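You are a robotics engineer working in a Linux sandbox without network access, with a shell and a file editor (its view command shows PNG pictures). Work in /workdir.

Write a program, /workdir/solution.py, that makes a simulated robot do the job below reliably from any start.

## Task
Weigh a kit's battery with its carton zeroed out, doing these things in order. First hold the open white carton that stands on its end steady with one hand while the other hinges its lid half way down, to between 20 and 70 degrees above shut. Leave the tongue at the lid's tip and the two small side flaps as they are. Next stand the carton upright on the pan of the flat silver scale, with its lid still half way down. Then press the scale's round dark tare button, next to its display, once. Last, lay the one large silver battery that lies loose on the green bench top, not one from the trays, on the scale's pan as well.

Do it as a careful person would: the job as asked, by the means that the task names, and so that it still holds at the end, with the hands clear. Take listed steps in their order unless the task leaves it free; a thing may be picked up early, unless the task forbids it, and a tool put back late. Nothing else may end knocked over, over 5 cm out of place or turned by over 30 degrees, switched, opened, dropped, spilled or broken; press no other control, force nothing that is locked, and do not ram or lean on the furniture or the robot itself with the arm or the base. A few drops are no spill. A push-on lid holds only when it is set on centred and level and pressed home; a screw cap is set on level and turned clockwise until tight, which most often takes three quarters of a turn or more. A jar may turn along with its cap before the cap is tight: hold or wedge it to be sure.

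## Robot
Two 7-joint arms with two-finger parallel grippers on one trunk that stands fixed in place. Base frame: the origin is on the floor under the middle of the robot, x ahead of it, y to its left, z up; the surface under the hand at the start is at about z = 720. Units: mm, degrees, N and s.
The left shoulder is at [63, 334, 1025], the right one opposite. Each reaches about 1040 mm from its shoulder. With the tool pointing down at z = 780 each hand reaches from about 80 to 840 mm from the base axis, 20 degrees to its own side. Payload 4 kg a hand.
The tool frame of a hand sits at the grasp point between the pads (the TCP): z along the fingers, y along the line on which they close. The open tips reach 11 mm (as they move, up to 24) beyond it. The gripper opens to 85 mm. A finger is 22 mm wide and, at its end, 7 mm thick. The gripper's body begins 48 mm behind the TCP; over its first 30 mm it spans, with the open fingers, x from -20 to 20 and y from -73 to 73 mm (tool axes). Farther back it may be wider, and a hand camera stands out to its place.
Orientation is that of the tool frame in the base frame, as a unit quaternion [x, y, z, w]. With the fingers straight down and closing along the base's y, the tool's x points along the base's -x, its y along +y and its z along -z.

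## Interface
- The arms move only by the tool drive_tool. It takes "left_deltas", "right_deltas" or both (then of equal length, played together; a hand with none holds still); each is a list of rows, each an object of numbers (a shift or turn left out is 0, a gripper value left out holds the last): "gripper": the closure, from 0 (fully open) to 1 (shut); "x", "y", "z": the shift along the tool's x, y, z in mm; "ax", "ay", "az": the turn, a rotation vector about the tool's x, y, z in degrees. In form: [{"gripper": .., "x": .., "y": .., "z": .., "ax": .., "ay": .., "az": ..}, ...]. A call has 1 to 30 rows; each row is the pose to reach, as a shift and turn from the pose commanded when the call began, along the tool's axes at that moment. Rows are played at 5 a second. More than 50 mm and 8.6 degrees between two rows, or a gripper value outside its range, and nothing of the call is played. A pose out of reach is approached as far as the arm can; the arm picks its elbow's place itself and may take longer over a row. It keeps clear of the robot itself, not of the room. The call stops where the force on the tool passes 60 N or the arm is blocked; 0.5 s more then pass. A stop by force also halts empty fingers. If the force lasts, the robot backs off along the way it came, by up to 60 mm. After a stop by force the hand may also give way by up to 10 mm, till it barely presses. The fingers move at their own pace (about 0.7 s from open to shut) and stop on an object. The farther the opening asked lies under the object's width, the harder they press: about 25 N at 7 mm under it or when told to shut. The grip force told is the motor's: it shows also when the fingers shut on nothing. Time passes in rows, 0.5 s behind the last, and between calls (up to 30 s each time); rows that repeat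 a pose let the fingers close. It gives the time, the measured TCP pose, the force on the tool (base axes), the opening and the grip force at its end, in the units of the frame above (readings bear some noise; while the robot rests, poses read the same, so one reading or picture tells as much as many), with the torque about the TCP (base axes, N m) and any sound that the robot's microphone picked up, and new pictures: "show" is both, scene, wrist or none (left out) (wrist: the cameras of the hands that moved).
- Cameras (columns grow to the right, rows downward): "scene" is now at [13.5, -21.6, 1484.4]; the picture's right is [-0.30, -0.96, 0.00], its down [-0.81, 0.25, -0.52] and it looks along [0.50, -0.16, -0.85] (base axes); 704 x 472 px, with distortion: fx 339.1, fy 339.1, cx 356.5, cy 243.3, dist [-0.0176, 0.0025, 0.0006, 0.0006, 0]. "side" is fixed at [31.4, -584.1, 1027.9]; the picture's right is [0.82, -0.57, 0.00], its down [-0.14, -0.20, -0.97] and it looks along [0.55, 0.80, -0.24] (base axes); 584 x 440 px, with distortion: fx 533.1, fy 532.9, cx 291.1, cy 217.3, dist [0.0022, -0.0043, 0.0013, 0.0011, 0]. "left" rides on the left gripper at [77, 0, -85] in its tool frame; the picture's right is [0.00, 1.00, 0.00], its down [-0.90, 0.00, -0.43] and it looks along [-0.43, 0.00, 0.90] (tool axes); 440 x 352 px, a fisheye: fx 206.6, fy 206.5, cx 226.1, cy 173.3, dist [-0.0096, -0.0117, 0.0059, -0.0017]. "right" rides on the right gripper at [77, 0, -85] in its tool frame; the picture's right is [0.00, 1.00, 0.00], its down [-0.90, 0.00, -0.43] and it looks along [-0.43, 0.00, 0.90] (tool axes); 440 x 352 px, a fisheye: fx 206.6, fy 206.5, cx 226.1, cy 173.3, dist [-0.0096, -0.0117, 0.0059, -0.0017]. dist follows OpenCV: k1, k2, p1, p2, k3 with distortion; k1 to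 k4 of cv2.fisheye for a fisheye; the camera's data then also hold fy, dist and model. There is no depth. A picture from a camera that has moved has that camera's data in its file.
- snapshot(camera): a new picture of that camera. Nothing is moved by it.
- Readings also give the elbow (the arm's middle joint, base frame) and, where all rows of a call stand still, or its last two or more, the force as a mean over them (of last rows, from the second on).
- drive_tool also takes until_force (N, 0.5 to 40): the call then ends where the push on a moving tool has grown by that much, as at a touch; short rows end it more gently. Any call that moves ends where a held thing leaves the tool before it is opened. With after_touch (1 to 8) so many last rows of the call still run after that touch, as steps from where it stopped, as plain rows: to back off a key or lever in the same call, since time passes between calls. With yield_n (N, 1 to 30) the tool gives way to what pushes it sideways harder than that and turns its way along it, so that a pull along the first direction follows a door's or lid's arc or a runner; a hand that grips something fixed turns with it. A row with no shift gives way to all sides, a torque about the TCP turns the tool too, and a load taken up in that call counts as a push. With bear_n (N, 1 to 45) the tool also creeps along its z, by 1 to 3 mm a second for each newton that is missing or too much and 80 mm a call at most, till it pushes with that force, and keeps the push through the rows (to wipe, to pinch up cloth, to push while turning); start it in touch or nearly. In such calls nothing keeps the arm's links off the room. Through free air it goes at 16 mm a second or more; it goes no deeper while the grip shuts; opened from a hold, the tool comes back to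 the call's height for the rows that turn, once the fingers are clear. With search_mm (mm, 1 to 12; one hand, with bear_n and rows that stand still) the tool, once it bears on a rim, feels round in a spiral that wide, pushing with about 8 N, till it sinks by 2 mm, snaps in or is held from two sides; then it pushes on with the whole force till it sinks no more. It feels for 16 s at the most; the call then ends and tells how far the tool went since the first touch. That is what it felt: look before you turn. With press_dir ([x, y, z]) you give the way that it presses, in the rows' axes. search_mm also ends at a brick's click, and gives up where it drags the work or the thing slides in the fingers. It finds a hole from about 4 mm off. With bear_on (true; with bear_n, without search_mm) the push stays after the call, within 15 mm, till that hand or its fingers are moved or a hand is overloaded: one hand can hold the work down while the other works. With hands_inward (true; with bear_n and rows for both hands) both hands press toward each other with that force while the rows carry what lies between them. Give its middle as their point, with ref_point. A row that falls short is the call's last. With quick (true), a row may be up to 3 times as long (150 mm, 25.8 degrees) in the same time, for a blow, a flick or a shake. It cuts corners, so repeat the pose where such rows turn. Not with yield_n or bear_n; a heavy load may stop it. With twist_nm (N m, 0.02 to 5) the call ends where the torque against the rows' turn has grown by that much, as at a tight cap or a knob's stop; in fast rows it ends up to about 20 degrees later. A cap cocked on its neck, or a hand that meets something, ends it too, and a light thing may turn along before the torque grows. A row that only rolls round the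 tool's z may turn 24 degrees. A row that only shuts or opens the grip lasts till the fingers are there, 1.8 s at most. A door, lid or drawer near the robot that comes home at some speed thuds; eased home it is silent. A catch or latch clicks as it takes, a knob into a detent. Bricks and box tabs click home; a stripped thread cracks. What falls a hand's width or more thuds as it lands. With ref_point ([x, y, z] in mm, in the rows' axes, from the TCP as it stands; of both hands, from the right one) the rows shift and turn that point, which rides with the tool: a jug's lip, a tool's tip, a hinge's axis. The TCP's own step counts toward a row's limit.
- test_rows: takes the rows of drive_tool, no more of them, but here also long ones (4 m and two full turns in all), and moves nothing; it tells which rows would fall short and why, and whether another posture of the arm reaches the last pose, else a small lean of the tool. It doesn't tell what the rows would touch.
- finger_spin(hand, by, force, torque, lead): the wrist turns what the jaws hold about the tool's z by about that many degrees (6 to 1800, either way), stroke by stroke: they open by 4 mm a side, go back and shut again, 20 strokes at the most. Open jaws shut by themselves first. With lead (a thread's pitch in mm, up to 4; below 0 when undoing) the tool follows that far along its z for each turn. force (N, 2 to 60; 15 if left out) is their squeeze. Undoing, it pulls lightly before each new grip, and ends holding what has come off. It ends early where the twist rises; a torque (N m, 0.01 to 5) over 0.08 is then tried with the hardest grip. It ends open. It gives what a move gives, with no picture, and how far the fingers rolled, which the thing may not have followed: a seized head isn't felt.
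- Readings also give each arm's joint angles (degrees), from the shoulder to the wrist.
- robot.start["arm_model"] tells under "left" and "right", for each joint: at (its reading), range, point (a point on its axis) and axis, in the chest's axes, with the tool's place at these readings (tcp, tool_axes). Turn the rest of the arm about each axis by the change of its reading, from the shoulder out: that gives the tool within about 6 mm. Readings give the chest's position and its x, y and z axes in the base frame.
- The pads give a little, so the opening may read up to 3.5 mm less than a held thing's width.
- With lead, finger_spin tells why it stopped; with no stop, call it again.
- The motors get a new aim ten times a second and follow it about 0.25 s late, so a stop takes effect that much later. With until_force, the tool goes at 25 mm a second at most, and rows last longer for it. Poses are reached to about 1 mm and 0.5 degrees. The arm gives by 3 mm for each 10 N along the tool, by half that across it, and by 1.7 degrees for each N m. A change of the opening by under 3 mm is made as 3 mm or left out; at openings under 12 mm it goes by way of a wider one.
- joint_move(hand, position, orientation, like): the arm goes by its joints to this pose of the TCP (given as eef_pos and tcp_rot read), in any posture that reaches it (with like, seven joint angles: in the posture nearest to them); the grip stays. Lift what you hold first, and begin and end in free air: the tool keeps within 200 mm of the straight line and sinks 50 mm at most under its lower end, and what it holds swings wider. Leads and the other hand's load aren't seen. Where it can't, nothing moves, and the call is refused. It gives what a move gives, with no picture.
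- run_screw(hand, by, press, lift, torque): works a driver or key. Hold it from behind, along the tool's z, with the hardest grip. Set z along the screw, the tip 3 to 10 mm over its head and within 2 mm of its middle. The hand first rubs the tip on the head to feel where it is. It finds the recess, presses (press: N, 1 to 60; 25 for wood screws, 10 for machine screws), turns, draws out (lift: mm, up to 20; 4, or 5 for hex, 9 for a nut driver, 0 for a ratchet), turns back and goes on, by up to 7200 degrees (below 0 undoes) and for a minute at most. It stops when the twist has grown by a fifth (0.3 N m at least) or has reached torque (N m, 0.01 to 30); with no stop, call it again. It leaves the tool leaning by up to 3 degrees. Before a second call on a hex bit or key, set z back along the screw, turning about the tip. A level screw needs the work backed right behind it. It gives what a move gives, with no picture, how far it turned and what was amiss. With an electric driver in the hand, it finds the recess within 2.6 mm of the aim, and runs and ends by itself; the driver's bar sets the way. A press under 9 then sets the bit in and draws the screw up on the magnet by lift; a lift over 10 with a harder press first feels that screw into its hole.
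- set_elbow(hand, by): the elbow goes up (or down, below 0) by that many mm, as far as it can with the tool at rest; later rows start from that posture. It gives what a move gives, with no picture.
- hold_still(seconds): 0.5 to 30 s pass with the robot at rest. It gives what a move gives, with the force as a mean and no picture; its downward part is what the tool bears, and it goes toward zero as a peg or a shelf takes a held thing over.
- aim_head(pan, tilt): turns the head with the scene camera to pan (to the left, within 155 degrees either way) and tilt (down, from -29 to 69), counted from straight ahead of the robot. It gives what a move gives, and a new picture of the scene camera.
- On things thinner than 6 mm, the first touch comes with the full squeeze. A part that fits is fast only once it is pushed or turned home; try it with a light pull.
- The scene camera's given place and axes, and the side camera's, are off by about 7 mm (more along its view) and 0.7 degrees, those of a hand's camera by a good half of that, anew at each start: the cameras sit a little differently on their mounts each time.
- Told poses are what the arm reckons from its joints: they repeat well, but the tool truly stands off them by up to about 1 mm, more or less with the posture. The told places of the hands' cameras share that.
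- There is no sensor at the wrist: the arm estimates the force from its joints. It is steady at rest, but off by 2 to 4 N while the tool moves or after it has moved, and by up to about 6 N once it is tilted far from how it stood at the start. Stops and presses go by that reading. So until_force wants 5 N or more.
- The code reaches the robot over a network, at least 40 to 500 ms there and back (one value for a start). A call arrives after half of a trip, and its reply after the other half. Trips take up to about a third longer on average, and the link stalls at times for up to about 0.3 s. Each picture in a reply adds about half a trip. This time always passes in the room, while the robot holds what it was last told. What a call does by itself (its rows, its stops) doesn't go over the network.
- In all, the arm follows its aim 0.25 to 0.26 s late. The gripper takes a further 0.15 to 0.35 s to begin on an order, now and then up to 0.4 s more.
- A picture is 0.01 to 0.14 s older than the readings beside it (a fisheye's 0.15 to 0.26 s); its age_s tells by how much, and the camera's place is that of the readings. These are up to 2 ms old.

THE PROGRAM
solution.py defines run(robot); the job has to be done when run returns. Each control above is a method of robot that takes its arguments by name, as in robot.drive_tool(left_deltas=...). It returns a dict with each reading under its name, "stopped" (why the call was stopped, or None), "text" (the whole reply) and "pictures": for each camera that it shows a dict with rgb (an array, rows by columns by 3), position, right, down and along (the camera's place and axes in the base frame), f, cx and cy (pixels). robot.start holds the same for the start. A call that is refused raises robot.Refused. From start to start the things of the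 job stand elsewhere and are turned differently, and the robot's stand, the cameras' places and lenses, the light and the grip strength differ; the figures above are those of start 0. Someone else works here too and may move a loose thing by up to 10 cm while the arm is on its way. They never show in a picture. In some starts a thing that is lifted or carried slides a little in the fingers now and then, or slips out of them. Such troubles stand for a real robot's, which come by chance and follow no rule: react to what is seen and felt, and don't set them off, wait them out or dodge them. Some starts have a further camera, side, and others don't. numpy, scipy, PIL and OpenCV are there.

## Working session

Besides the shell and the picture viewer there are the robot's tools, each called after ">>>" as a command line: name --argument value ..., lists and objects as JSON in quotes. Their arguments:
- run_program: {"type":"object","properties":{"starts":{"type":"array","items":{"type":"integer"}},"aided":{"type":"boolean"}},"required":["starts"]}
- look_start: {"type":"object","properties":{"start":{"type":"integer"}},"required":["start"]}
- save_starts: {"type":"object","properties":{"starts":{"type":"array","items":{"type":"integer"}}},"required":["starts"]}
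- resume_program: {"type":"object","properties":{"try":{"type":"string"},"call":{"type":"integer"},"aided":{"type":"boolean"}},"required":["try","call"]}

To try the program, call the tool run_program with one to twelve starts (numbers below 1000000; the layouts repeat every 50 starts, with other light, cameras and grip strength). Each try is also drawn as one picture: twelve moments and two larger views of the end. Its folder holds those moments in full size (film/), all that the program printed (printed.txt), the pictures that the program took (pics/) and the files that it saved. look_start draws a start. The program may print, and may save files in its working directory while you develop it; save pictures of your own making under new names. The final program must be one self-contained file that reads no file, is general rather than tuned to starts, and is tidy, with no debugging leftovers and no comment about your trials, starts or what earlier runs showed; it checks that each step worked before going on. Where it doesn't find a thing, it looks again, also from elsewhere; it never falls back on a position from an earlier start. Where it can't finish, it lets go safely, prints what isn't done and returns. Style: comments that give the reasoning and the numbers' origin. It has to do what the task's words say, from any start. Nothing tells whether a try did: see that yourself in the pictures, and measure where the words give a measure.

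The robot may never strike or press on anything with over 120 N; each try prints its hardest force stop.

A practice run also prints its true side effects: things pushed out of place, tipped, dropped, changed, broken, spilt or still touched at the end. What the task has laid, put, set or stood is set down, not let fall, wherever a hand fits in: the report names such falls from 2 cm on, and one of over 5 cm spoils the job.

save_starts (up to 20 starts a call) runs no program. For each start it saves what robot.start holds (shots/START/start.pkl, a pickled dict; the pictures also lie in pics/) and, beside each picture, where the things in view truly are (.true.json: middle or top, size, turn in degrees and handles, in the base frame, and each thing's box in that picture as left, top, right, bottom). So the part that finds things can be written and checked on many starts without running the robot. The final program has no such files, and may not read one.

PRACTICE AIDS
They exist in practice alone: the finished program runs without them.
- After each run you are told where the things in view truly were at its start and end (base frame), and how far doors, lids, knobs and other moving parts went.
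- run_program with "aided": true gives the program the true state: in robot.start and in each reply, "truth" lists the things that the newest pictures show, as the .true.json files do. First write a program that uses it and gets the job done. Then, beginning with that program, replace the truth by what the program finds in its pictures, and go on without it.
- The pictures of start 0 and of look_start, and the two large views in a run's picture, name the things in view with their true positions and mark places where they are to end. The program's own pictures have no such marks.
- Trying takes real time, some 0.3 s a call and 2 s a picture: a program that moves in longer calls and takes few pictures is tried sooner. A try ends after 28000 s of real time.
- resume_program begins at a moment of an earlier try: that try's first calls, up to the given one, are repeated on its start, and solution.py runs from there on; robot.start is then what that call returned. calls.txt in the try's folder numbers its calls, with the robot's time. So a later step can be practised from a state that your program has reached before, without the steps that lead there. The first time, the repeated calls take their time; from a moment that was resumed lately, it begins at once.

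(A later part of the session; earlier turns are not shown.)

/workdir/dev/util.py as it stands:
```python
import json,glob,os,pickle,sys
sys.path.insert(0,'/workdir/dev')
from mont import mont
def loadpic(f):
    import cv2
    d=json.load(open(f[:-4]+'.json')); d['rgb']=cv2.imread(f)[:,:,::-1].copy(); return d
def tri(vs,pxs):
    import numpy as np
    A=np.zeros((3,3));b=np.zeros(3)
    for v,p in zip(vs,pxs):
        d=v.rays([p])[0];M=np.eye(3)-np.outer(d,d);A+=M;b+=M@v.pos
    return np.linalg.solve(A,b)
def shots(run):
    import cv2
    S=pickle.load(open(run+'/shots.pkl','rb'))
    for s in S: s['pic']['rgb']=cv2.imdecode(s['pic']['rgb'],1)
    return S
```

```bash
cd /workdir; cp solution.py dev/solution_027.py; rm -rf dev/src_027; cp -r src dev/src_027; cat src/f_job.py
```

```text
# --------------------------------------------------------------------------- the job

class Load:
    """A thing in the fingers, which the hand's camera keeps an eye on."""

    def __init__(self, body, hand, shape, foot, thing, release):
        self.body, self.hand, self.shape, self.foot = body, hand, shape, foot
        self.origin, self.width, self.release = thing, body.opening(hand), release
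        # Later pictures are compared with how it looks now, which takes out the camera's error.
        seen = match(shape, thing, [body.look(hand)])
        self.score = seen.score
        self.first_seen = self.last_seen = seen.pose.within(body.pose(hand))
        self.truly = thing.within(seen.pose)

    def pose(self):
        return self.body.pose(self.hand).holding(self.last_seen).holding(self.truly)

    def tool_for(self, goal):
        return carrying(self.body.pose(self.hand), self.pose(), goal)

    def is_gone(self):
        """Empty fingers close by the squeeze that was asked for."""
        return self.body.opening(self.hand) < self.width - SQUEEZE / 2

    def has_slid(self, scale):
        """Look at it; between the pads it can sink and rock, and shift as little as they give."""
        tool, view = self.body.pose(self.hand), self.body.look(self.hand)
        first, last = tool.holding(self.first_seen), tool.holding(self.last_seen)
        closing = tool.R[:, 1]

        def near(pose, spread):
            # So near the camera a millimetre sideways is 3 pixels, which would spoil the match.
            return fit(self.shape, pose, [view], spread, 1.0, np.array([UP, closing / 2]), closing, tool.p)

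        # It cannot sink through what is under it. Little having happened is the likelier
        # case, so a pose farther off has to fit clearly better.
        floor = resting(scale, first).p[2] - 6
        seen = near(last, 1.5)
        others = [near(first.at_height(z), 4.0) for z in np.arange(first.p[2], floor, -9.0)]
        possible = [found for found in others if found.pose.p[2] > floor]
        best = max(possible, key=lambda found: found.score, default=seen)
        seen = best if best.score > seen.score + 0.12 else seen
        self.score = seen.score
        # Half of its room over the pan, which is twice what the fit wavers by.
        limit = 9.0 if self.shape is CELL else 5.0
        if np.linalg.norm(seen.pose.world(self.foot) - last.world(self.foot), axis=1).max() < limit:
            return False
        self.last_seen = seen.pose.within(tool)
        return True

    def resting_place(self, scale):
        """Where it is; but from the scale's rim or button, back toward where it was taken."""
        now = self.pose()
        for place in in_steps([spot(now.p, now.yaw), spot(self.origin.p, now.yaw)], 5.0, 5.0):
            foot = place.world(self.foot)
            if inside_pan(scale, foot) > 0 or off_scale(scale, foot).min() > 12:
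                break
        return resting(scale, place)


def display_picture(view, scale):
    """The display as seen from straight above, without its mean brightness."""
    x, y = np.meshgrid(np.arange(-10, 10.1, 0.5), np.arange(-27, 27.1, 0.5))
    grey = view.sample(view.grey, scale.world(np.stack([x, y, 0 * x], axis=-1) + (*DISPLAY_AT, SCALE_H)))
    return grey - np.median(grey)


def has_moved(pose, before):
    """Whether two poses differ by more than twice the error of one that was found from afar."""
    return np.linalg.norm(pose.p - before.p) > 15 or abs(wrap(pose.yaw - before.yaw)) > 20


class Job:
    """The steps. Each looks afresh at what it needs, so after a trouble it can be run again."""

    def __init__(self, robot):
        self.body = Body(robot)
        self.scale = self.carton = self.cell = self.clutter = None
        self.lid = LID_OPEN
        self.hold = self.load = None
        self.troubles = 0        # in the step at hand
        self.cramped = 0         # how often the hand met something where the battery now lies
        self.tared = False

    # ---- looking

    def get_ready(self):
        """Open the hands, gauge their cameras by the fingers, and turn the head to the bench's middle."""
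        for hand in HANDS:
            self.body.grip(hand, FULL_OPENING)
            self.body.mount[hand] += mount_error(self.body.look(hand), self.body.pose(hand))
        self.body.call("aim_head", pan=0, tilt=60)

    def look_round(self, with_cell=False):
        """Find the things with all three cameras, from one pair of lookouts after another."""
        for turn in range(len(LOOKOUTS)):
            # After repeated trouble the first pair may be what misleads, so begin with another.
            for hand, pose in LOOKOUTS[(turn + self.troubles // 2) % len(LOOKOUTS)].items():
                self.body.send(hand, pose)
            views = [self.body.look(camera) for camera in CAMERAS]
            error = head_error(views[2], views[:2])
            views[2].place += error
            scale = find_scale(views, self.scale)
            carton = scale and find_carton(views, scale, self.carton, self.lid)
            cell = carton and (find_cell(views, scale, self.cell) if with_cell else self.cell)
            if carton and (cell or not with_cell):
                self.scale, self.carton, self.cell, self.clutter = scale, carton, cell, Clutter(views)
                self.body.mount["scene"] += error
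                return
        raise Trouble(("the battery" if carton else "the standing carton" if scale else "the scale")
                      + " is not to be seen")

    def carton_field(self):
        """Distances to all but the carton and the scale, each with the air that it hides from the cameras."""
        return self.clutter.without((self.carton, 75, 55, math.inf), (self.scale, 130, 105, math.inf))

    def cell_field(self):
        """Likewise for the battery, which hides little air: what is higher beside it is a neighbour."""
        return self.clutter.without((self.cell, 85, 45, 60), (self.scale, 130, 105, math.inf))

    def still_there(self, name, shape, pose, view):
        """The thing's exact pose from close by; someone may have moved it meanwhile."""
        found = fit(shape, pose, [view], 4.0).pose
        least = NEAR_MATCH if pose.p[2] < PAN_Z else PAN_MATCH
        if has_moved(found, pose) or match(shape, found, [view]).score < least:
            raise Trouble(f"{name} is not where it was")
        return found

    def see_carton(self, hand):
        shape = carton_shape(self.lid)
        self.carton = self.still_there("the carton", shape, self.carton, self.body.look(hand))

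    def see_cell(self, hand):
        self.cell = self.still_there("the battery", CELL, self.cell, self.body.look(hand))

    def scale_has_moved(self):
        """With the carton and an arm over it less of it shows, so a new place has to fit far better."""
        views = [self.body.look(camera, carton_balls(self.carton)) for camera in CAMERAS]
        found = find_scale(views, self.scale)
        moved = (found is not None and has_moved(found, self.scale)
                 and match(SCALE, found, views).score > match(SCALE, self.scale, views).score + 0.15)
        self.scale = found if moved else self.scale
        return moved

    # ---- moving

    def begin(self, hand, route, opening):
        """Park the other hand and swing to a route's start; False if the robot finds no way."""
        self.body.send(other(hand), PARK[other(hand)])
        self.body.grip(hand, opening)
        try:
            self.body.enter(hand, route)
        except Refusal:
            return False
        return True

    def set_down(self, goal):
        """Lower the load on to this pose until it is felt to stand, and open the fingers."""
        hand, low = self.load.hand, self.load.tool_for(goal)
        height = max(8.0, self.load.pose().p[2] - goal.p[2])
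        self.body.drive(hand, [low.shifted(UP * height)], 8.0, 3.0, until_force=10)
        # Short rows keep the push near 10 N, though the stop comes 0.25 s late. They go on
        # for more than the scale's height, so that nothing is let go of in the air. The force
        # reading may jump as the arm sets off, so a touch that comes early is tried once more.
        for _ in range(2):
            self.body.drive(hand, [low.shifted(-UP * 22)], 1.5, 2.0, until_force=5)
            if self.body.pose(hand).p[2] < low.p[2] + 4:
                break
        self.body.grip(hand, self.load.release)
        self.load = None

    def unload(self):
        """Be rid of the load, and note where it is to be looked for."""
        load = self.load
        place = resting(self.scale, load.pose()) if load.is_gone() else load.resting_place(self.scale)
        if load.shape is CELL:
            self.cell = place
        else:
            self.carton = place
        if load.is_gone():
            self.load = None
        else:
            self.set_down(place)

    def let_go(self):
        """Set down what is held, and take both hands up and out to their sides."""
        # The higher hand goes first: it may be in the lower one's way.
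        for hand in sorted(HANDS, key=lambda hand: -self.body.pose(hand).p[2]):
            if self.load and self.load.hand == hand:
                self.unload()
            self.body.send(hand, PARK[hand])
        self.hold = None

    # ---- the carton

    def take_carton(self):
        """Take hold of the carton where it stands."""
        self.look_round()
        plans = plan_holds(self.body, self.carton, self.lid, self.carton_field())
        # After repeated trouble, try the next hold in line.
        for _, hold, route in plans[min(self.troubles // 2, len(plans) - 1):]:
            if self.begin(hold.hand, route, hold.opening):
                break
        else:
            raise Trouble("no hand has a way to the carton")
        # Look before each stretch; at 42 mm the fingertips are about to pass the carton's edge.
        for short, step in ((75.0, 35.0), (42.0, 12.0), (0.0, 12.0)):
            self.see_carton(hold.hand)
            self.body.move(hold.hand, [hold.poses(self.carton)[-1].backed(short)], step)
        self.close_on_carton(hold)

    def close_on_carton(self, hold):
        self.see_carton(hold.hand)
        width = self.body.grip(hold.hand, hold.width - SQUEEZE)
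        # The pads have centred and squared it, and it still stands.
        tool = self.body.pose(hold.hand)
        closing = unit(tool.R[:, 1] * (1, 1, 0))
        centred = self.carton.p - closing * closing.dot(self.carton.p - tool.p)
        self.carton = spot(centred, azimuth_of(tool.R[:, 2]) - hold.side)
        self.hold = hold
        self.note_carton_held()
        # The pads give, so the opening may read up to 3.5 mm under the width.
        if not -3.5 < width - hold.width < 2.5 or self.load.score < NEAR_MATCH:
            self.body.grip(hold.hand, hold.opening)
            self.hold = self.load = None
            raise Trouble(f"the fingers did not close on the carton (opening {width:.0f} mm)")

    def note_carton_held(self):
        shape = carton_shape(self.lid)
        self.load = Load(self.body, self.hold.hand, shape, CARTON_FOOT, self.carton, self.hold.opening)

    def fold_lid(self):
        """Hold the carton, push the lid down with the other hand, and measure where it stays."""
        self.take_carton()
        holder, pusher = self.hold.hand, other(self.hold.hand)
        far = heading(self.carton.yaw + self.hold.side)
        self.lid, aim = lid_angle(self.body.look(holder), self.carton, self.lid), self.hold.lid_aim
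        for _ in range(3):
            if self.lid <= LID_DONE:
                break
            holding_arm = self.body.balls(holder)
            route, lean, slant = plan_push(self.body, pusher, self.carton, far, holding_arm, self.lid)
            if route.cost > 200:
                raise Trouble("the free hand has no way to the lid")
            way_in, arc, way_back = push_poses(self.carton, far, self.lid, aim, lean, slant)
            self.body.grip(pusher, 0.0)
            self.body.enter(pusher, route)
            self.body.move(pusher, way_in[1:2], 25.0)
            # The lid gives under less than the arm can feel: 12 N mean that something else was met.
            met = (self.body.drive(pusher, way_in[2:], 12.0, until_force=12)
                   or self.body.drive(pusher, arc, 3.0, 3.0, until_force=12))
            if met:
                way_back = [self.body.pose(pusher).backed(60.0), way_in[0]]
            self.body.move(pusher, way_back, 25.0)
            self.lid = lid_angle(self.body.look(holder), self.carton, self.lid if met else LID_GOAL)
            # A lid that stayed too high is given more, but not so much that it could end under 30.
            aim = max(aim - 0.8 * (self.lid - LID_GOAL), self.hold.lid_aim - 15.0)
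        self.body.send(pusher, PARK[pusher])
        self.check_lid()
        self.note_carton_held()

    def carry_carton(self, stops):
        """Carry it along, leg by leg; False as soon as it has slid in the fingers."""
        hand = self.hold.hand
        for leg in legs(stops, self.scale):
            # Card crumples before the robot's own stop at 60 N. The force reading swings by up
            # to 8 N as the arm moves, so 12 N mean that something was met: then back off it.
            before = self.body.pose(hand)
            met = self.body.drive(hand, [self.load.tool_for(step) for step in leg], 14.0, 4.5, until_force=12)
            if met:
                self.body.move(hand, [before], 14.0, 4.5, exact=False)
            slid = self.load.has_slid(self.scale)
            self.carton = self.load.pose()
            if self.load.is_gone() or self.load.score < FAR_MATCH:
                raise Trouble("the carton is no longer seen in the fingers")
            if slid:
                return False
            if met:
                raise Trouble("the carton met something on its way")
        return True

    def regrip_carton(self):
        """Stand the carton down, and take it at the right height again."""
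        self.unload()
        self.see_carton(self.hold.hand)
        self.body.move(self.hold.hand, [self.hold.poses(self.carton)[-1]], 10.0, 4.0)
        self.close_on_carton(self.hold)

    def stand_carton(self):
        """Carry the carton to the pan, stand it there, and see that it stands with its lid as it was."""
        if self.load is None:
            self.fold_lid()
        hand, field = self.hold.hand, self.carton_field()
        for _ in range(10):
            stops = plan_stand(self.body, self.hold, self.carton, self.scale, field)
            if self.carry_carton(stops) and not self.scale_has_moved():
                break
            # After a small slide it goes on as it now hangs; after 15 mm the fingers near the lid.
            if self.body.pose(hand).p[2] - self.carton.p[2] > self.hold.height + 15:
                self.regrip_carton()
        else:
            raise Trouble("the carton keeps sliding in the fingers")
        self.carton = stops[-1].at_height(PAN_Z)
        self.set_down(self.carton)
        self.hold = None
        self.body.move(hand, [self.body.pose(hand).backed(70.0)], 15.0)
        self.see_carton(hand)
        self.lid = lid_angle(self.body.look(hand), self.carton, self.lid)
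        self.body.rise(hand, 0.0)
        self.look_round()
        self.check_carton()

    def check_carton(self):
        # Poses found from afar are good to some 8 mm, and it was stood 15 mm inside.
        if inside_pan(self.scale, self.carton.world(CARTON_FOOT)) < -3:
            raise Trouble("the carton does not stand on the pan")
        self.check_lid()

    def check_lid(self):
        # The task's 20 to 70, less the measure's error at the end toward which the lid creeps.
        if not 20 <= self.lid <= 66:
            raise Trouble(f"the lid stands at {self.lid:.0f} degrees")

    # ---- the button

    def tare(self):
        """Press the button once, with nothing but the carton on the pan."""
        if self.tared:
            return
        if self.troubles:
            self.look_round()
            self.check_carton()
        for _, hand, side, route in plan_press(self.body, self.scale, self.carton):
            if self.begin(hand, route, 0.0):
                break
        else:
            raise Trouble("no hand has a way to the tare button")
        self.scale = self.still_there("the scale", SCALE, self.scale, self.body.look(hand))
        hover = press_pose(self.scale, side).shifted(UP * 45)
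        self.body.move(hand, [hover])
        before = self.body.look(hand)
        self.scale = self.still_there("the scale", SCALE, self.scale, before)
        if button_shows([before], self.scale) < 0.25:
            raise Trouble("the tare button is not under the fingers")
        press = press_pose(self.scale, side)
        self.body.move(hand, [press.shifted(UP * 8)], 15.0)
        # Its 2 mm of travel and the arm's give at 7 N take less than these 10 mm. The way
        # back is part of the same call, so that the key is not held down.
        rows = self.body.rows(hand, [press.shifted(-UP * depth) for depth in range(-6, 11, 2)])
        rows += [{"z": -6}, {"z": -14}]
        reply = self.body.call("drive_tool", **{hand + "_deltas": rows}, until_force=7, after_touch=2)
        self.tared = "click" in str(reply.get("heard"))
        self.body.move(hand, [hover], 15.0)
        # A second press is made only if there was no click and the figures are as they were.
        after = self.body.look(hand)
        change = np.abs(display_picture(after, self.scale) - display_picture(before, self.scale))
        self.tared = self.tared or np.mean(change > 0.3) > 0.02
        self.body.rise(hand)
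        if not self.tared:
            raise Trouble("the button did not click and the display did not change")

    # ---- the battery

    def reach_cell(self, hand, grasp):
        """Bring the open fingers down beside the battery; grasp gives their pose for its own."""
        # Look before each stretch. At 100 mm the fingertips are about to dip between the
        # neighbours, and at 16 mm they are just over the battery's top.
        self.see_cell(hand)
        self.body.move(hand, [grasp(self.cell).backed(100.0)])
        self.see_cell(hand)
        for short in (16.0, 16.0, 0.0):
            pose = grasp(self.cell).backed(short)
            self.body.drive(hand, [pose], 5.0, until_force=8)
            self.see_cell(hand)
            if self.body.pose(hand).p[2] > pose.p[2] + 3:
                self.cramped += 1
                raise Trouble("the hand met something beside the battery")

    def sweep_rim(self):
        """Push the battery off the scale's rim with the shut fingers."""
        for _, hand, route in plan_sweep(self.body, self.cell, self.scale):
            if self.begin(hand, route, 0.0):
                break
        else:
            raise Trouble("no hand has a way to the battery")
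        self.body.move(hand, route.poses[1:2])
        # A battery that leans steeply wedges under the fingertip, and takes more than a touch to tip over.
        if not self.body.drive(hand, route.poses[2:3], 4.0, until_force=6):
            self.body.drive(hand, route.poses[3:], 4.0, until_force=18)
        self.body.rise(hand)

    def draw_cell_out(self):
        """Pinch the battery where there is room for the hand, and draw it off its neighbours."""
        plans = plan_pinch(self.body, self.cell, self.scale, self.cell_field())
        # After the hand has met something twice, try the next pinch in line.
        for _, hand, pinch, route in plans[min(self.cramped // 2, len(plans) - 1):]:
            if self.begin(hand, route, pinch.opening):
                break
        else:
            raise Trouble("no hand has a way to the battery")
        self.reach_cell(hand, lambda cell: pinch.poses(cell)[1])
        self.body.grip(hand, pinch.width - SQUEEZE)
        self.body.drive(hand, [pinch.poses(self.cell)[2]], 5.0, exact=False, until_force=10)
        self.body.grip(hand, pinch.opening)
        self.body.rise(hand)
        self.cramped = 0

    def move_cell(self):
        """Take the battery, carry it along the best way and lay it down."""
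        plans = plan_cell(self.body, self.cell, self.scale, self.carton, self.cell_field())
        for _, hand, flip, stops, route in plans:
            if self.begin(hand, route, CELL_OPENING):
                break
        else:
            raise Trouble("no hand has a way to the battery")
        self.take_cell(hand, flip)
        for stop in stops:
            stopped = self.body.drive(hand, [self.load.tool_for(stop)], 18.0, 5.0)
            if self.load.is_gone():
                raise Trouble("the battery slipped out of the fingers")
            if stopped:
                raise Trouble(f"the {hand} hand was stopped: {stopped}")
            # The fingers have only its 9 mm to hold by, so after a slide it is taken anew.
            if self.load.has_slid(self.scale) and stop is not stops[-1]:
                raise Trouble("the battery has slid in the fingers")
        self.cell = resting(self.scale, stops[-1])
        self.set_down(self.cell)
        self.body.move(hand, [self.body.pose(hand).backed(70.0)], 15.0)
        self.see_cell(hand)
        self.body.rise(hand, 0.0)

    def take_cell(self, hand, flip):
        # Should it have fallen near the button, the fingers stay over that.
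        near_button = np.linalg.norm(self.scale.local(self.cell.p) - (*BUTTON_AT, SCALE_H)) < 45
        self.reach_cell(hand, lambda cell: cell_grasp(cell, flip).backed(BUTTON_RISE * near_button))
        width = self.body.grip(hand, CELL_W - SQUEEZE)
        if not -3.5 < width - CELL_W < 2.5:
            self.body.grip(hand, CELL_OPENING)
            self.cell = None     # what was seen there may not have been it
            raise Trouble(f"the fingers did not close on the battery (opening {width:.0f} mm)")
        # The pads have centred and squared it; along its length it lies where it was seen.
        tool = self.body.pose(hand)
        along = tool.R[:, 0]
        held = spot(tool.p + along * along.dot(self.cell.p - tool.p), azimuth_of(along) - flip)
        self.load = Load(self.body, hand, CELL, CELL_BODY, held.at_height(self.cell.p[2]), CELL_W + 14.0)

    def cell_is_on_pan(self):
        return inside_pan(self.scale, self.cell.world(CELL_BODY)) > 0

    def lay_cell(self):
        """Get the battery on to the pan from wherever it lies, and check the carton once more."""
        self.look_round(with_cell=True)
        # If it slipped out over the rim it may lean on that, and cannot be taken as it lies.
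        at_rim = off_scale(self.scale, self.cell.world(CELL_BODY)).min() < 6
        if at_rim and not lies_on_scale(self.cell, self.scale):
            self.sweep_rim()
            self.look_round(with_cell=True)
        for _ in range(4):
            if self.cell_is_on_pan():
                return self.check_carton()
            field = self.cell_field()
            free = not self.cramped and any(has_room(self.cell, flip, self.scale, field) for flip in FLIPS)
            if free or lies_on_scale(self.cell, self.scale):
                self.move_cell()
            else:
                self.draw_cell_out()
            # On the pan it has just been seen from close by, which tells more than a look from afar.
            self.look_round(with_cell=not self.cell_is_on_pan())
        raise Trouble("the battery does not lie on the pan")

    def attempt(self, step, tries):
        """Run a step till it has worked; after a trouble let go and begin it anew."""
        for self.troubles in range(tries):
            # Whatever went wrong, the robot is not to be left holding things.
            try:
                step()
                return True
            except Exception as trouble:
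                print(f"Trouble: {trouble}.")
            try:
                self.let_go()
            except Exception as trouble:
                print(f"Trouble in letting go: {trouble}.")
        return False


def run(robot):
    job = Job(robot)
    # Each step with its number of tries; most for the battery, which is the easiest to move or lose.
    steps = [("get the hands and cameras ready", job.get_ready, 2),
             ("hinge the carton's lid half way down", job.fold_lid, 6),
             ("stand the carton on the pan", job.stand_carton, 5),
             ("press the tare button", job.tare, 4),
             ("lay the battery on the pan", job.lay_cell, 10)]
    for number, (_, step, tries) in enumerate(steps):
        if not job.attempt(step, tries):
            print("Not done: " + "; ".join(name for name, _, _ in steps[number:]) + ".")
            return
    print(f"Done: the carton stands on the pan with its lid at about {job.lid:.0f} degrees, "
          "the scale is tared and the battery lies on the pan.")
```

View /workdir/runs/027_start206/film.png

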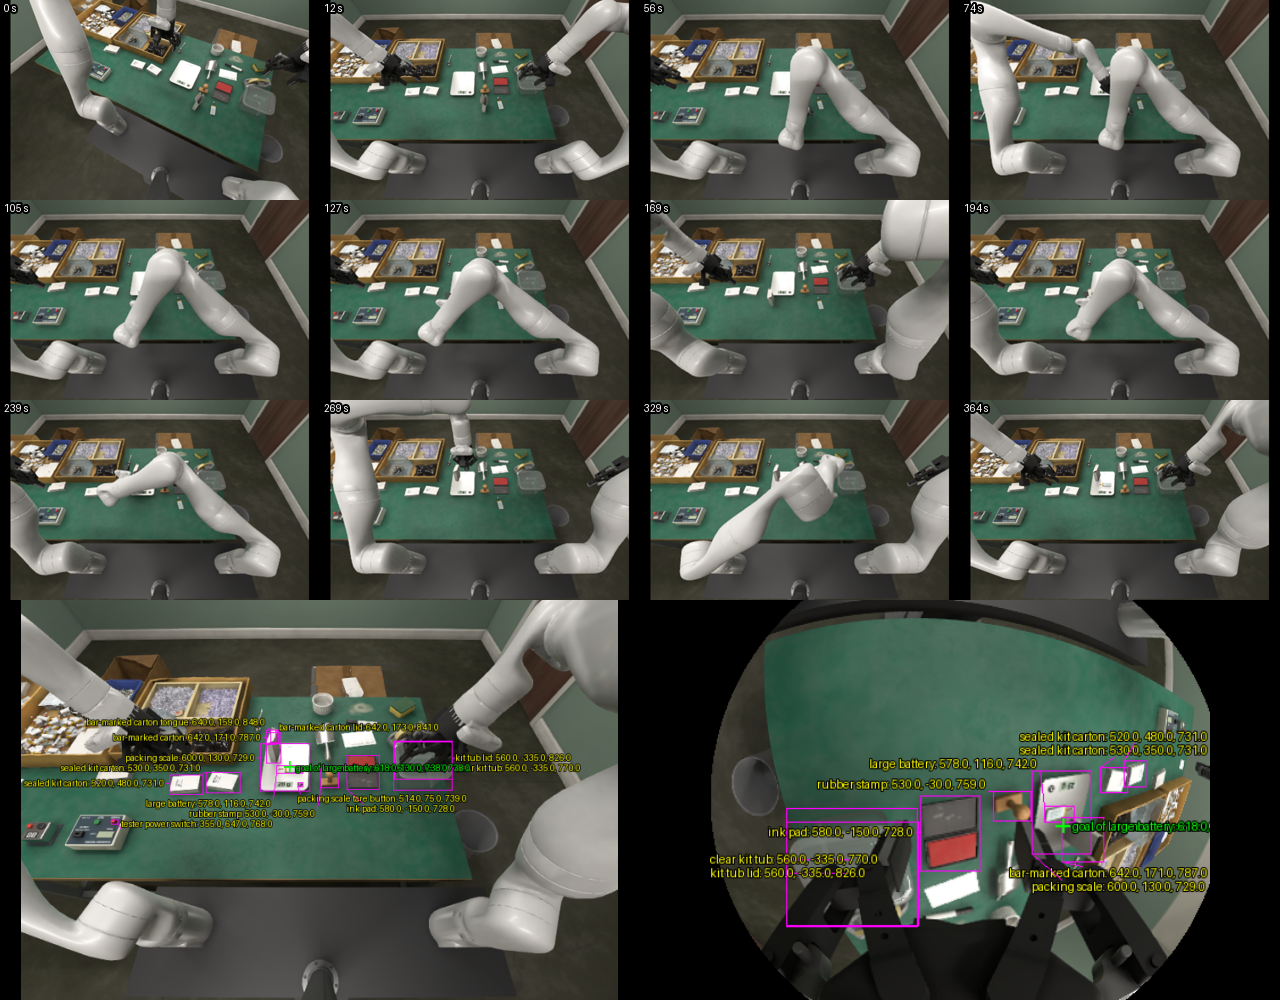

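```bash
cd /workdir; cat src/e_plan.py
```

```text
# --------------------------------------------------------------------------- planning

SQUEEZE = 5.0            # asked for under a thing's width: half of the 25 N that 7 mm give
CELL_OPENING = 52.0
LID_GOAL = 45.0          # the middle of 20 to 70
LID_DONE = 60.0          # 70, less 4 for the measure and 6 for creeping back up


def carton_balls(carton):
    """Balls that cover the standing carton with its lid half way down."""
    centres = [(x, 0, z) for x in (-20, 0, 20) for z in (14, 38, 62, 86, 108)]
    return np.column_stack([carton.world(centres), np.full(len(centres), 18.0)])


def clutter_cost(field, balls, poses, most=120.0):
    """For the nearest that the balls come to things; the map makes these up to 35 mm too large."""
    steps = in_steps(poses, 20.0, 10.0)
    room = Clutter.room(field, np.array([placed(balls, pose) for pose in steps])).min()
    return min(most, 0.4 * float(shortfall(room, 25.0, -5.0)))


def cheapest_first(plans, most=math.inf):
    """Those of the plans (cost, ...) that cost less than this, in order.

    One margin used up costs 100; the more costs a plan adds up, the more it is allowed.
    """
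    return sorted((plan for plan in plans if plan[0] < most), key=lambda plan: plan[0])


class Hold(NamedTuple):
    """A way to hold the carton: the fingers' heading from its own x, their pitch and height.

    From a narrow side (0 or 180) the fingers close on the broad faces; from the front
    (90) on the narrow ones. Either way the top stays free and in the hand camera's view.
    """
    hand: str
    side: float
    pitch: float
    height: float

    @property
    def width(self):
        return CARTON_W if self.side == 90 else CARTON_D

    @property
    def opening(self):
        return min(FULL_OPENING, self.width + 40.0)

    @property
    def lid_aim(self):
        """Opposite a hold from the side the other hand pushes with its fingers' flat, and the lid
        ends 6 degrees higher than aimed at; from the front with their edge, and as much lower."""
        return LID_GOAL + (6.0 if self.side == 90 else -6.0)

    def poses(self, carton):
        """Above, before and at the carton."""
        azimuth = carton.yaw + self.side
        # The pads reach about 19 mm to each side of the TCP and are to lie on the card.
        short = 2.0 if self.side == 90 else 13.0
        hold = Pose(carton.p - heading(azimuth) * short + UP * self.height, aimed(azimuth, self.pitch))
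        above = Pose(hold.p - heading(azimuth) * 52.0, aimed(azimuth, 60.0)).at_height(SWING_Z)
        return [above, hold.backed(75.0), hold]


# Half way up, the fingers stay under the lid and over the scale; steeper than 34 degrees, the
# camera would be in the other hand's way. The higher holds lift the wrist over a neighbour.
HOLDS = ([Hold(hand, side, pitch, 50.0) for hand in HANDS for side in (0, 180, 90) for pitch in (24.0, 34.0)]
         + [Hold(hand, side, 34.0, 62.0) for hand in HANDS for side in (0, 180)])

# The shut fingertips in the tool frame: the corners of their end, and those of the knee
# at which they have grown to full thickness.
FINGERTIPS = np.array([(x, side * y, z) for x in (-11, 11) for side in (-1, 1)
                       for y, z in ((7.0, TIP), (12.5, TIP - 6.5))])


def push_pose(carton, far, lid, lean, slant):
    """The shut fingers against the back of the lid when it stands at that angle.

    far points away from the holding hand. The fingers lean back as the open lid does,
    so that they pass under the tongue, and right themselves as it goes down; slant tips
    them away from the holding hand.
    """
    along, back = carton.R[:, 0], carton.R[:, 1]
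    hinge = carton.world([0, CARTON_D / 2, CARTON_H])

    def ray(angle):
        return -back * cos(angle) + UP * sin(angle)

    finger = np.clip(lid + 8.0, 90.0, lean)
    R = tool_axes(-ray(finger) * cos(slant) - far * sin(slant), far)
    corners = FINGERTIPS @ R.T
    depth = corners @ ray(lid + 90)
    touch = np.average(corners, axis=0, weights=np.exp(-(depth - depth.min()) / 6))
    # The foremost corner lies in the lid's plane, 14 mm up its 20 and at most 8 mm off
    # its middle: clear of the rim, the tongue and the flaps.
    return Pose(hinge - ray(lid + 90) * depth.min() + ray(lid) * (14.0 - touch @ ray(lid))
                + along * (8.0 * far - touch).dot(along), R)


def push_poses(carton, far, lid_now, lid_goal, lean, slant):
    """The way in from above, the arc of the push, and the way out again."""
    def behind(lid):
        return push_pose(carton, far, lid, lean, slant).shifted(
            12.0 * (carton.R[:, 1] * sin(lid) + UP * cos(lid)))

    start = behind(lid_now)
    way_in = [start.backed(60.0).at_height(SWING_Z), start.backed(60.0), start]
    count = max(2, math.ceil((lid_now - lid_goal) / 8))
    arc = [push_pose(carton, far, lid, lean, slant) for lid in np.linspace(lid_now, lid_goal, count)]
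    clear = behind(lid_goal).shifted(carton.R[:, 1] * 15.0)
    return way_in, arc, [behind(lid_goal), clear, clear.shifted(far * 40.0).at_height(SWING_Z)]


def plan_push(body, hand, carton, far, others, lid_now):
    """The best (route, lean, slant) for the hand that pushes the lid."""
    best = (NO_ROUTE, 126.0, 0.0)
    # Less lean is easier on the arm, but lets the fingers brush the tongue.
    for lean, slant, dislike in ((126.0, 0.0, 0), (126.0, 12.0, 3), (108.0, 0.0, 30), (108.0, 12.0, 33)):
        if best[0].cost < dislike:
            break
        way_in, arc, way_back = push_poses(carton, far, lid_now, LID_GOAL, lean, slant)
        route = plan_route(body.arms[hand], way_in + arc[::3] + way_back, body.angles(hand), others, 0.0)
        if route.cost + dislike < best[0].cost:
            best = (route._replace(cost=route.cost + dislike), lean, slant)
    return best


def plan_holds(body, carton, lid, field):
    """Holds that leave the other hand a way to the lid, if it is still open: [(cost, hold, route)]."""
    plans = []
    for hold in HOLDS:
        poses = hold.poses(carton)
        route = body.plan_alone(hold.hand, poses, hold.opening)
        if route.cost > 120:
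            continue
        # From the front the open fingers have half the room, and higher up the carton may slide less far.
        cost = (route.cost + clutter_cost(field, hand_balls(hold.opening), poses, math.inf)
                + 12 * (hold.side == 90 or hold.height > 50))
        if lid > LID_DONE:
            holder = body.arms[hold.hand].balls(route.trail[-1], poses[-1], hold.width)
            far = heading(carton.yaw + hold.side)
            cost += plan_push(body, other(hold.hand), carton, far, holder, lid)[0].cost
        plans.append((cost, hold, route))
    return cheapest_first(plans, 250)


def carrying(pose, thing, goal):
    """What becomes of a pose that rides with a thing when that is brought to the goal."""
    return goal.holding(pose.within(thing))


def in_tool(balls, pose):
    return np.column_stack([pose.local(balls[:, :3]), balls[:, 3]])


# Loads are carried low, so that one that slips falls less than 4 cm and the carton lands
# between the fingers. The battery's slides are harder to see, so it gets more room.
CARTON_CARRY_Z, CELL_CARRY_Z = PAN_Z + 10.0, PAN_Z + 15.0


def footprint(length, width):
    """Points along a rectangle's long sides, too close for a corner of the scale to get between."""
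    return np.array([(x, y, 0) for x in np.linspace(-length, length, 5) for y in (-width, width)]) / 2


CARTON_FOOT, CELL_BODY = footprint(CARTON_W, CARTON_D), footprint(CELL_L, CELL_W)
CELL_FOOT = np.vstack([CELL_BODY, (CELL_L / 2 + CELL_LEAD, 0, 0)])


def doorsteps(scale):
    """Points on the bench before the display, from which a load comes on beside the button."""
    return [scale.world([-SCALE_L / 2 - 70, y, 0]) for y in (10, 55)]


def button_cost(scale, stops, half_length):
    """For carrying a load over the button, which it might press if it fell."""
    line = [(x, 0, 0) for x in (-half_length, 0, half_length)]
    passing = scale.local([stop.world(line) for stop in in_steps(stops, 10.0, 10.0)])
    return 0.4 * float(shortfall(np.linalg.norm(passing[..., :2] - BUTTON_AT, axis=-1).min(), 40.0, 10.0))


def plan_stand(body, hold, carton, scale, field):
    """The held carton's way to the pan, as its own poses; the last one is over its goal."""
    here = body.pose(hold.hand)
    load = np.vstack([hand_balls(hold.width), in_tool(carton_balls(carton), here)])
    # Straight there, or by way of a point before the scale, to keep off its neighbours.
    vias = [None] + (doorsteps(scale) if off_scale(scale, carton.p) > 0 else [])
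    best = (math.inf,)
    for turn in sorted(range(-135, 136, 15), key=abs):
        if best[0] < 0.06 * abs(turn):
            break
        # Toward the corner farthest from the button, 15 mm inside the pan's edge: that
        # leaves room for the hand at the button and for the battery.
        half = spot([0, 0, 0], carton.yaw + turn - scale.yaw).world(CARTON_FOOT).max(axis=0)[:2]
        goal = spot(scale.world([*(PAN_MIDDLE + PAN_HALF - half - 15.0), SCALE_H]), carton.yaw + turn)
        down = carrying(here, carton, goal)
        for via in vias:
            between = [] if via is None else [spot(via, carton.yaw + turn / 2)]
            stops = [stop.at_height(CARTON_CARRY_Z) for stop in (spot(carton.p, carton.yaw), *between, goal)]
            way = [carrying(here, carton, stop) for stop in stops]
            cost = (0.06 * abs(turn) + (via is not None) + clutter_cost(field, load, way)
                    + 0.3 * button_cost(scale, stops, CARTON_W / 2 - 10))
            if cost < best[0]:
                way += [down, *way_out(body.arms[hold.hand], down)]
                cost += body.plan(hold.hand, way, hold.width, keep_posture=True).cost
            if cost < best[0]:
                best = (cost, stops)
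    if best[0] > 200:
        raise Trouble("the holding hand has no way to the pan")
    return best[1]


def legs(stops, scale):
    """The carton's way cut into legs, after each of which the hand camera checks the hold.

    The scale slides on the bench under less force than the arm can feel, so a carton that
    has sunk in the fingers would shove it along: near its rim the legs are a third as long.
    """
    steps = in_steps(stops, 13.0, 4.0)
    cut, leg = [], []
    for step in steps:
        leg.append(step)
        near_rim = off_scale(scale, step.world(CARTON_FOOT)).min() < 15 and off_scale(scale, step.p) > -10
        if near_rim or len(leg) == 3 or step is steps[0] or step is steps[-1]:
            cut, leg = cut + [leg], []
    return cut


def press_pose(scale, side):
    """The shut fingertips on the button's top, the camera toward this side of the scale."""
    return Pose(scale.world([*BUTTON_AT, SCALE_H + BUTTON_RISE + TIP]), downward(scale.yaw + side))


def plan_press(body, scale, carton):
    """Ways to the tare button: [(cost, hand, side, route)], best first."""
    plans = []
    for hand in HANDS:
        # From the display's end the camera sees both the button and the display.
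        for side in (180.0, 150.0, 210.0):
            press = press_pose(scale, side)
            route = body.plan_alone(hand, [over(body.arms[hand], press), press.shifted(UP * 45), press], 0.0)
            room = gap(placed(hand_balls(0.0), press), carton_balls(carton))
            plans.append((route.cost + shortfall(room, 25.0, 0.0) + 0.1 * abs(side - 180), hand, side, route))
    return cheapest_first(plans, 150)


FLIPS = (0.0, 180.0)     # the hand's camera is over the battery's lead, or over its plain end


def cell_grasp(cell, flip):
    """Fingers down across the battery's body, their tips 1.5 mm over what it lies on."""
    return Pose(cell.p + UP * (TIP + 1.0), downward(cell.yaw + flip))


def cell_balls(cell):
    centres = [(x, 0, 15) for x in (-18, 0, 18, CELL_L / 2 + CELL_LEAD - 12)]
    return np.column_stack([cell.world(centres), np.full(len(centres), 16.0)])


def cell_goals(scale, carton, flip):
    """For each heading, the place on the pan with most room: [(cost, pose)], best first."""
    shifts = np.array([(x, y, 0) for x in range(-56, 57, 7) for y in range(-56, 57, 7)]) @ scale.R.T
    goals = []
    for yaw in YAWS:
        middle = spot(scale.world([*PAN_MIDDLE, SCALE_H]), scale.yaw + yaw)
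        balls = np.vstack([placed(hand_balls(CELL_OPENING), cell_grasp(middle, flip)), cell_balls(middle)])
        room = gap(balls + np.pad(shifts, ((0, 0), (0, 1)))[:, None], carton_balls(carton))
        inside = inside_pan(scale, middle.world(CELL_FOOT) + shifts[:, None])
        cost = shortfall(inside, 20.0, 0.0) + shortfall(room, 28.0, 3.0)
        goals.append((cost.min(), middle.shifted(shifts[np.argmin(cost)])))
    return cheapest_first(goals)


def detour(field, start, end):
    """The point by way of which the battery gets from start to end with most room."""
    vias = np.array([(x, y, BENCH_Z) for x in range(200, 720, 20) for y in range(-300, 400, 20)], float)
    # One ball stands for the battery with its lead, whichever way it is turned.
    way = np.concatenate([rod(np.broadcast_to(start, vias.shape), vias, 60.0, 12),
                          rod(vias, np.broadcast_to(end, vias.shape), 60.0, 12)], axis=1)
    way[..., 2] = CELL_CARRY_Z
    lengths = np.column_stack([np.linalg.norm(vias - start, axis=1), np.linalg.norm(vias - end, axis=1)])
    tight = np.maximum(0, 20.0 - Clutter.room(field, way)) ** 2
    cost = lengths.sum(axis=1) + (tight * np.repeat(lengths, 12, axis=1) / 12).sum(axis=1) / 100
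    return vias[np.argmin(cost)]


def open_bench(scale, field):
    """The place with most room on that part of the bench which both hands reach."""
    places = np.array([(x, y, BENCH_Z + 10, 0) for x in range(280, 421, 20) for y in range(-60, 121, 20)])
    return np.array([*places[np.argmax(hand_room(scale, field, places)), :2], BENCH_Z])


def lies_on_scale(cell, scale):
    """With its middle nearer to the rim than its place is known, it may just as well lean on it."""
    return off_scale(scale, cell.p) < -8


def scale_distance(scale, points):
    """How far points are from the scale's body; below 0 they are inside it."""
    beside, above = off_scale(scale, points), points[..., 2] - PAN_Z
    return np.hypot(np.maximum(beside, 0), np.maximum(above, 0)) + np.minimum(np.maximum(beside, above), 0)


def hand_room(scale, field, balls):
    """How far balls surely stay from all things, the scale included; the map may be 10 mm too hopeful."""
    from_scale = scale_distance(scale, balls[..., :3]) - balls[..., 3]
    return np.minimum(Clutter.room(field, balls) - 10.0, from_scale)


def has_room(cell, flip, scale, field):
    """Whether the open hand fits down over the battery."""
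    hand = placed(hand_balls(CELL_OPENING), cell_grasp(cell, flip))
    return lies_on_scale(cell, scale) or hand_room(scale, field, hand).min() > 0


def cell_ways(cell, scale, carton, field, flip):
    """Ways of the battery to the pan, as its own poses: [(cost, stops)]."""
    goals = cell_goals(scale, carton, flip)[:6]
    if off_scale(scale, cell.p) < 0:
        return [(cost, [cell, goal]) for cost, goal in goals]
    ways = []
    for doorstep in doorsteps(scale):
        via = detour(field, cell.p, doorstep)
        share = np.linalg.norm(via - cell.p) / (np.linalg.norm(via - cell.p) + np.linalg.norm(doorstep - via))
        # It is turned over the open bench, and goes on to the scale as it is to lie.
        for cost, goal in goals:
            between = spot(via, cell.yaw + share * wrap(goal.yaw - cell.yaw))
            ways.append((cost, [cell, between, spot(doorstep, goal.yaw), goal]))
    return ways


def plan_cell(body, cell, scale, carton, field):
    """Ways to move the battery, [(cost, hand, flip, stops, route)], best first.

    They end on the pan, or, if no hand reaches both it and the battery, on the open bench.
    """
    plans = []
    for relay in (False, True):
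        for flip in (flip for flip in FLIPS if has_room(cell, flip, scale, field)):
            grasp = cell_grasp(cell, flip)
            load = np.vstack([hand_balls(CELL_W), in_tool(cell_balls(cell), grasp)])
            ways = ([(0.0, [cell, spot(open_bench(scale, field), cell.yaw)])] if relay
                    else cell_ways(cell, scale, carton, field, flip))
            best = dict.fromkeys(HANDS, (math.inf,))
            for cost, stops in ways:
                stops = [stop.at_height(CELL_CARRY_Z) for stop in stops]
                way = [cell_grasp(stop, flip) for stop in stops]
                passing = np.array([placed(load, pose) for pose in in_steps(way, 20.0, 10.0)])
                cost += (0.04 * abs(wrap(stops[-1].yaw - cell.yaw)) + button_cost(scale, stops, CELL_L / 2)
                         + shortfall(gap(passing, carton_balls(carton)).min(), 20.0, 0.0)
                         + clutter_cost(field, hand_balls(CELL_OPENING), [grasp, grasp.shifted(UP * 60)])
                         + clutter_cost(field, hand_balls(CELL_W), way))
                for hand in (hand for hand in HANDS if cost < best[hand][0]):
                    arm = body.arms[hand]
                    route = body.plan_alone(hand, [over(arm, grasp), grasp.backed(60.0), grasp, *way,
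                                                   *way_out(arm, way[-1])], CELL_OPENING)
                    if route.cost < 100 and cost + route.cost < best[hand][0]:
                        best[hand] = (cost + route.cost, hand, flip, stops, route)
            plans += cheapest_first(best.values(), 300)
        if plans:
            break
    return cheapest_first(plans)


class Pinch(NamedTuple):
    """A hold on that part of the battery which is turned away from a neighbour.

    side is the heading of that part from the battery's own x. The wrist leans that way,
    and that way the battery is drawn out.
    """
    side: float
    width: float
    offset: float
    lean: float

    @property
    def opening(self):
        return self.width + 23.0

    def poses(self, cell):
        """Above and at the battery, and where it is let go of."""
        out, R = heading(cell.yaw + self.side), aimed(cell.yaw + self.side, 90.0 + self.lean)
        # The fingers swing on links 57 mm long, so the wider they stand the shorter they reach.
        reach = TIP - 57.0 + math.sqrt(57.0 ** 2 - (self.width / 2 - 6.0) ** 2)
        at = Pose(cell.p + out * self.offset - R[:, 2] * reach, R)
        at = at.at_height(BENCH_Z + 1.0 + reach * cos(self.lean) + 11.0 * sin(self.lean))
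        # The open hand stands out by 55 mm more than the battery's side does.
        return [at.backed(100.0), at, at.shifted(out * 80.0 + UP)]


# Across one end of it, or from end to end along one side, 3 mm beside the wire.
PINCHES = ([Pinch(side, CELL_W, 18.0, 18.0) for side in (0, 180)]
           + [Pinch(side, CELL_L, 15.5, 8.0) for side in (90, 270)])


def plan_pinch(body, cell, scale, field):
    """Ways to draw the battery off its neighbours: [(cost, hand, pinch, route)], best first."""
    plans = []
    for pinch in PINCHES:
        poses = pinch.poses(cell)
        balls = np.array([placed(hand_balls(pinch.opening), pose) for pose in poses])
        if scale_distance(scale, balls[..., :3]).min() < 0:
            continue
        # The map is too coarse to tell what fits, but it does tell which is the least tight.
        cost = np.sum(np.maximum(0.0, 15.0 - hand_room(scale, field, balls)) ** 2) / 20
        ways = {hand: [over(arm, poses[0]), *poses, *way_out(arm, poses[-1])]
                for hand, arm in body.arms.items()}
        routes = {hand: body.plan_alone(hand, way, pinch.opening) for hand, way in ways.items()}
        hand = min(routes, key=lambda hand: routes[hand].cost)
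        if routes[hand].cost < 100:
            plans.append((cost + routes[hand].cost, hand, pinch, routes[hand]))
    return cheapest_first(plans)


def plan_sweep(body, cell, scale):
    """Ways to push a battery that leans on the scale off its rim: [(cost, hand, route)], best first."""
    middle = scale.local(cell.p)[:2]
    axis = np.argmax(np.abs(middle) - (SCALE_L / 2, SCALE_W / 2))
    out = scale.R[:, axis] * np.sign(middle[axis])
    # Its part over the rim stands 9 mm higher than the scale. The shut fingers go through
    # there, 2 mm higher than the button, and lean outward to keep the wrist off the carton.
    corners = cell.world(CELL_BODY)
    high = np.average(corners, axis=0, weights=np.exp(-off_scale(scale, corners) / 8))
    rim = high - out * off_scale(scale, high)
    R = tool_axes(-UP * cos(15.0) - out * sin(15.0), out)
    tips = Pose(rim - R[:, 2] * TIP, R).at_height(PAN_Z + BUTTON_RISE + 2 - (FINGERTIPS @ R.T)[:, 2].min())
    start = tips.shifted(out * (off_scale(scale, cell.world(CELL_FOOT)).min() - 30.0))
    way = [start.backed(60.0), start, tips.shifted(out * 25.0)]
    routes = {hand: body.plan_alone(hand, [over(arm, way[0]), *way], 0.0) for hand, arm in body.arms.items()}
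    return cheapest_first([(route.cost, hand, route) for hand, route in routes.items()], 100)
```

```bash
cd /workdir; cat src/a_head.py; cat dev/m2.py
```

```text
"""Weigh a kit's battery with its carton zeroed out.

One hand grips the carton's body, the shut fingers of the other push the lid half way
down, and the first hand stands the carton on the pan. Then the tare button is pressed
and the battery is laid beside the carton. Things are found by fitting their outlines to
the pictures, and are looked at again just before they are touched and while they are
carried. Ways are chosen by a cost, which adds up how near they come to the joints' limits,
to the other arm and to the things around. The battery is called the cell here.
Units are mm, degrees and N, in the base frame unless said otherwise.
"""
import math
from contextlib import suppress
from typing import NamedTuple

import cv2
import numpy as np
from scipy import ndimage
from scipy.spatial.transform import Rotation, Slerp

HANDS = ("left", "right")
CAMERAS = (*HANDS, "scene")
UP = np.array([0.0, 0.0, 1.0])
BENCH_Z = 720.0          # from the robot's description; descents onto it are force-guarded

# Sizes of the things, as measured on them.
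CARTON_W, CARTON_D, CARTON_H = 62.0, 22.0, 98.0
LID_LENGTH, TONGUE_LENGTH = 21.0, 12.0       # the tongue carries on in the lid's plane
LID_OPEN = 118.0         # the open lid leans back by this much from shut
FLAP_LENGTH, FLAP_LEAN = 13.0, 10.0
SCALE_L, SCALE_W, SCALE_H, SCALE_CORNER = 220.0, 170.0, 18.0, 18.0
# Places on the scale from its middle: x points away from the display, y to the left.
PAN_MIDDLE, PAN_HALF = np.array([18.0, 0.0]), np.array([70.0, 73.0])
BUTTON_AT, BUTTON_RADIUS, BUTTON_RISE = np.array([-86.0, -55.0]), 9.0, 3.0
DISPLAY_AT, DISPLAY_HALF = np.array([-86.0, 0.0]), np.array([12.0, 30.0])
CELL_L, CELL_W, CELL_H = 62.0, 29.0, 9.0     # the battery's body
CELL_TAPE = 6.0          # yellow tape covers this much of one end
CELL_LEAD = 32.0         # wire and plug stand out this far from the taped end
PAN_Z = BENCH_Z + SCALE_H

TIP = 24.0               # nearly shut fingertips reach this far beyond the TCP
FULL_OPENING = 85.0


class Trouble(Exception):
    """A step did not work; the message says what was seen or felt."""


# --------------------------------------------------------------------------- geometry

class Pose(NamedTuple):
    """The pose of a tool or a thing: its place, and a matrix whose columns are its x, y and z."""
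    p: np.ndarray
    R: np.ndarray

    def shifted(self, by):
        return Pose(self.p + by, self.R)

    def backed(self, mm):
        return Pose(self.p - mm * self.R[:, 2], self.R)

    def at_height(self, z):
        return Pose(np.array([self.p[0], self.p[1], z]), self.R)

    def world(self, points):
        return np.asarray(points, float) @ self.R.T + self.p

    def local(self, points):
        return (np.asarray(points, float) - self.p) @ self.R

    def holding(self, pose):
        """A pose that is given in this one's frame, in the base frame."""
        return Pose(self.world(pose.p), self.R @ pose.R)

    def within(self, frame):
        return Pose(frame.local(self.p), frame.R.T @ self.R)

    def turned(self, angle):
        return Pose(self.p, Rotation.from_euler("z", angle, degrees=True).as_matrix() @ self.R)

    @property
    def yaw(self):
        return math.degrees(math.atan2(self.R[1, 0] - self.R[0, 1], self.R[0, 0] + self.R[1, 1]))


def spot(p, yaw):
    """The pose of an upright thing: the middle of its underside, and the heading of its x."""
    return Pose(np.array(p, float), np.eye(3)).turned(yaw)


def unit(v):
    v = np.asarray(v, float)
    return v / (np.linalg.norm(v, axis=-1, keepdims=True) + 1e-12)


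def cos(angle):
    return np.cos(np.radians(angle))


def sin(angle):
    return np.sin(np.radians(angle))


def azimuth_of(v):
    return math.degrees(math.atan2(v[1], v[0]))


def heading(angle):
    return np.stack([cos(angle), sin(angle), 0.0 * angle], axis=-1)


def wrap(angle):
    return (angle + 180.0) % 360.0 - 180.0


def tool_axes(z, x):
    """Axes with the fingers along z and the camera's side as near to x as can be."""
    z = unit(z)
    x = unit(x - z * np.dot(x, z))
    return np.column_stack([x, np.cross(z, x), z])


def aimed(azimuth, pitch):
    """Fingers pointing along azimuth and down by pitch, closing level, camera on top."""
    ahead = heading(azimuth)
    return tool_axes(ahead * cos(pitch) - UP * sin(pitch), ahead * sin(pitch) + UP * cos(pitch))


def downward(camera_side):
    """Fingers straight down, with the camera on the side that this heading points to."""
    return aimed(camera_side, 90.0)


def turn_between(a, b):
    return math.degrees(Rotation.from_matrix(a.R.T @ b.R).magnitude())


def in_steps(poses, step, turn):
    """The straight way through the poses, cut into steps of at most so many mm and degrees."""
    out = [poses[0]]
    for a, b in zip(poses, poses[1:]):
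        count = max(1, math.ceil(max(np.linalg.norm(b.p - a.p) / step, turn_between(a, b) / turn)))
        shares = np.arange(1, count + 1) / count
        turns = Slerp([0, 1], Rotation.from_matrix([a.R, b.R]))(shares).as_matrix()
        out += [Pose(a.p + (b.p - a.p) * s, R) for s, R in zip(shares, turns)]
    return out


import sys,cv2,numpy as np,glob
exec(open('/workdir/dev/util.py').read())
ims=[];lab=[]
for a in sys.argv[3:]:
    r,ks=a.split(':')
    for k in ks.split(','):
        f=glob.glob(f'/workdir/runs/{r}/pics/{int(k):03d}_*.png')[0]; ims.append(cv2.imread(f)); lab.append(r[-3:]+' '+f.split('/')[-1][:-4])
mont(ims,'/workdir/dev/m.png',int(sys.argv[1]),float(sys.argv[2]),labels=lab)
```

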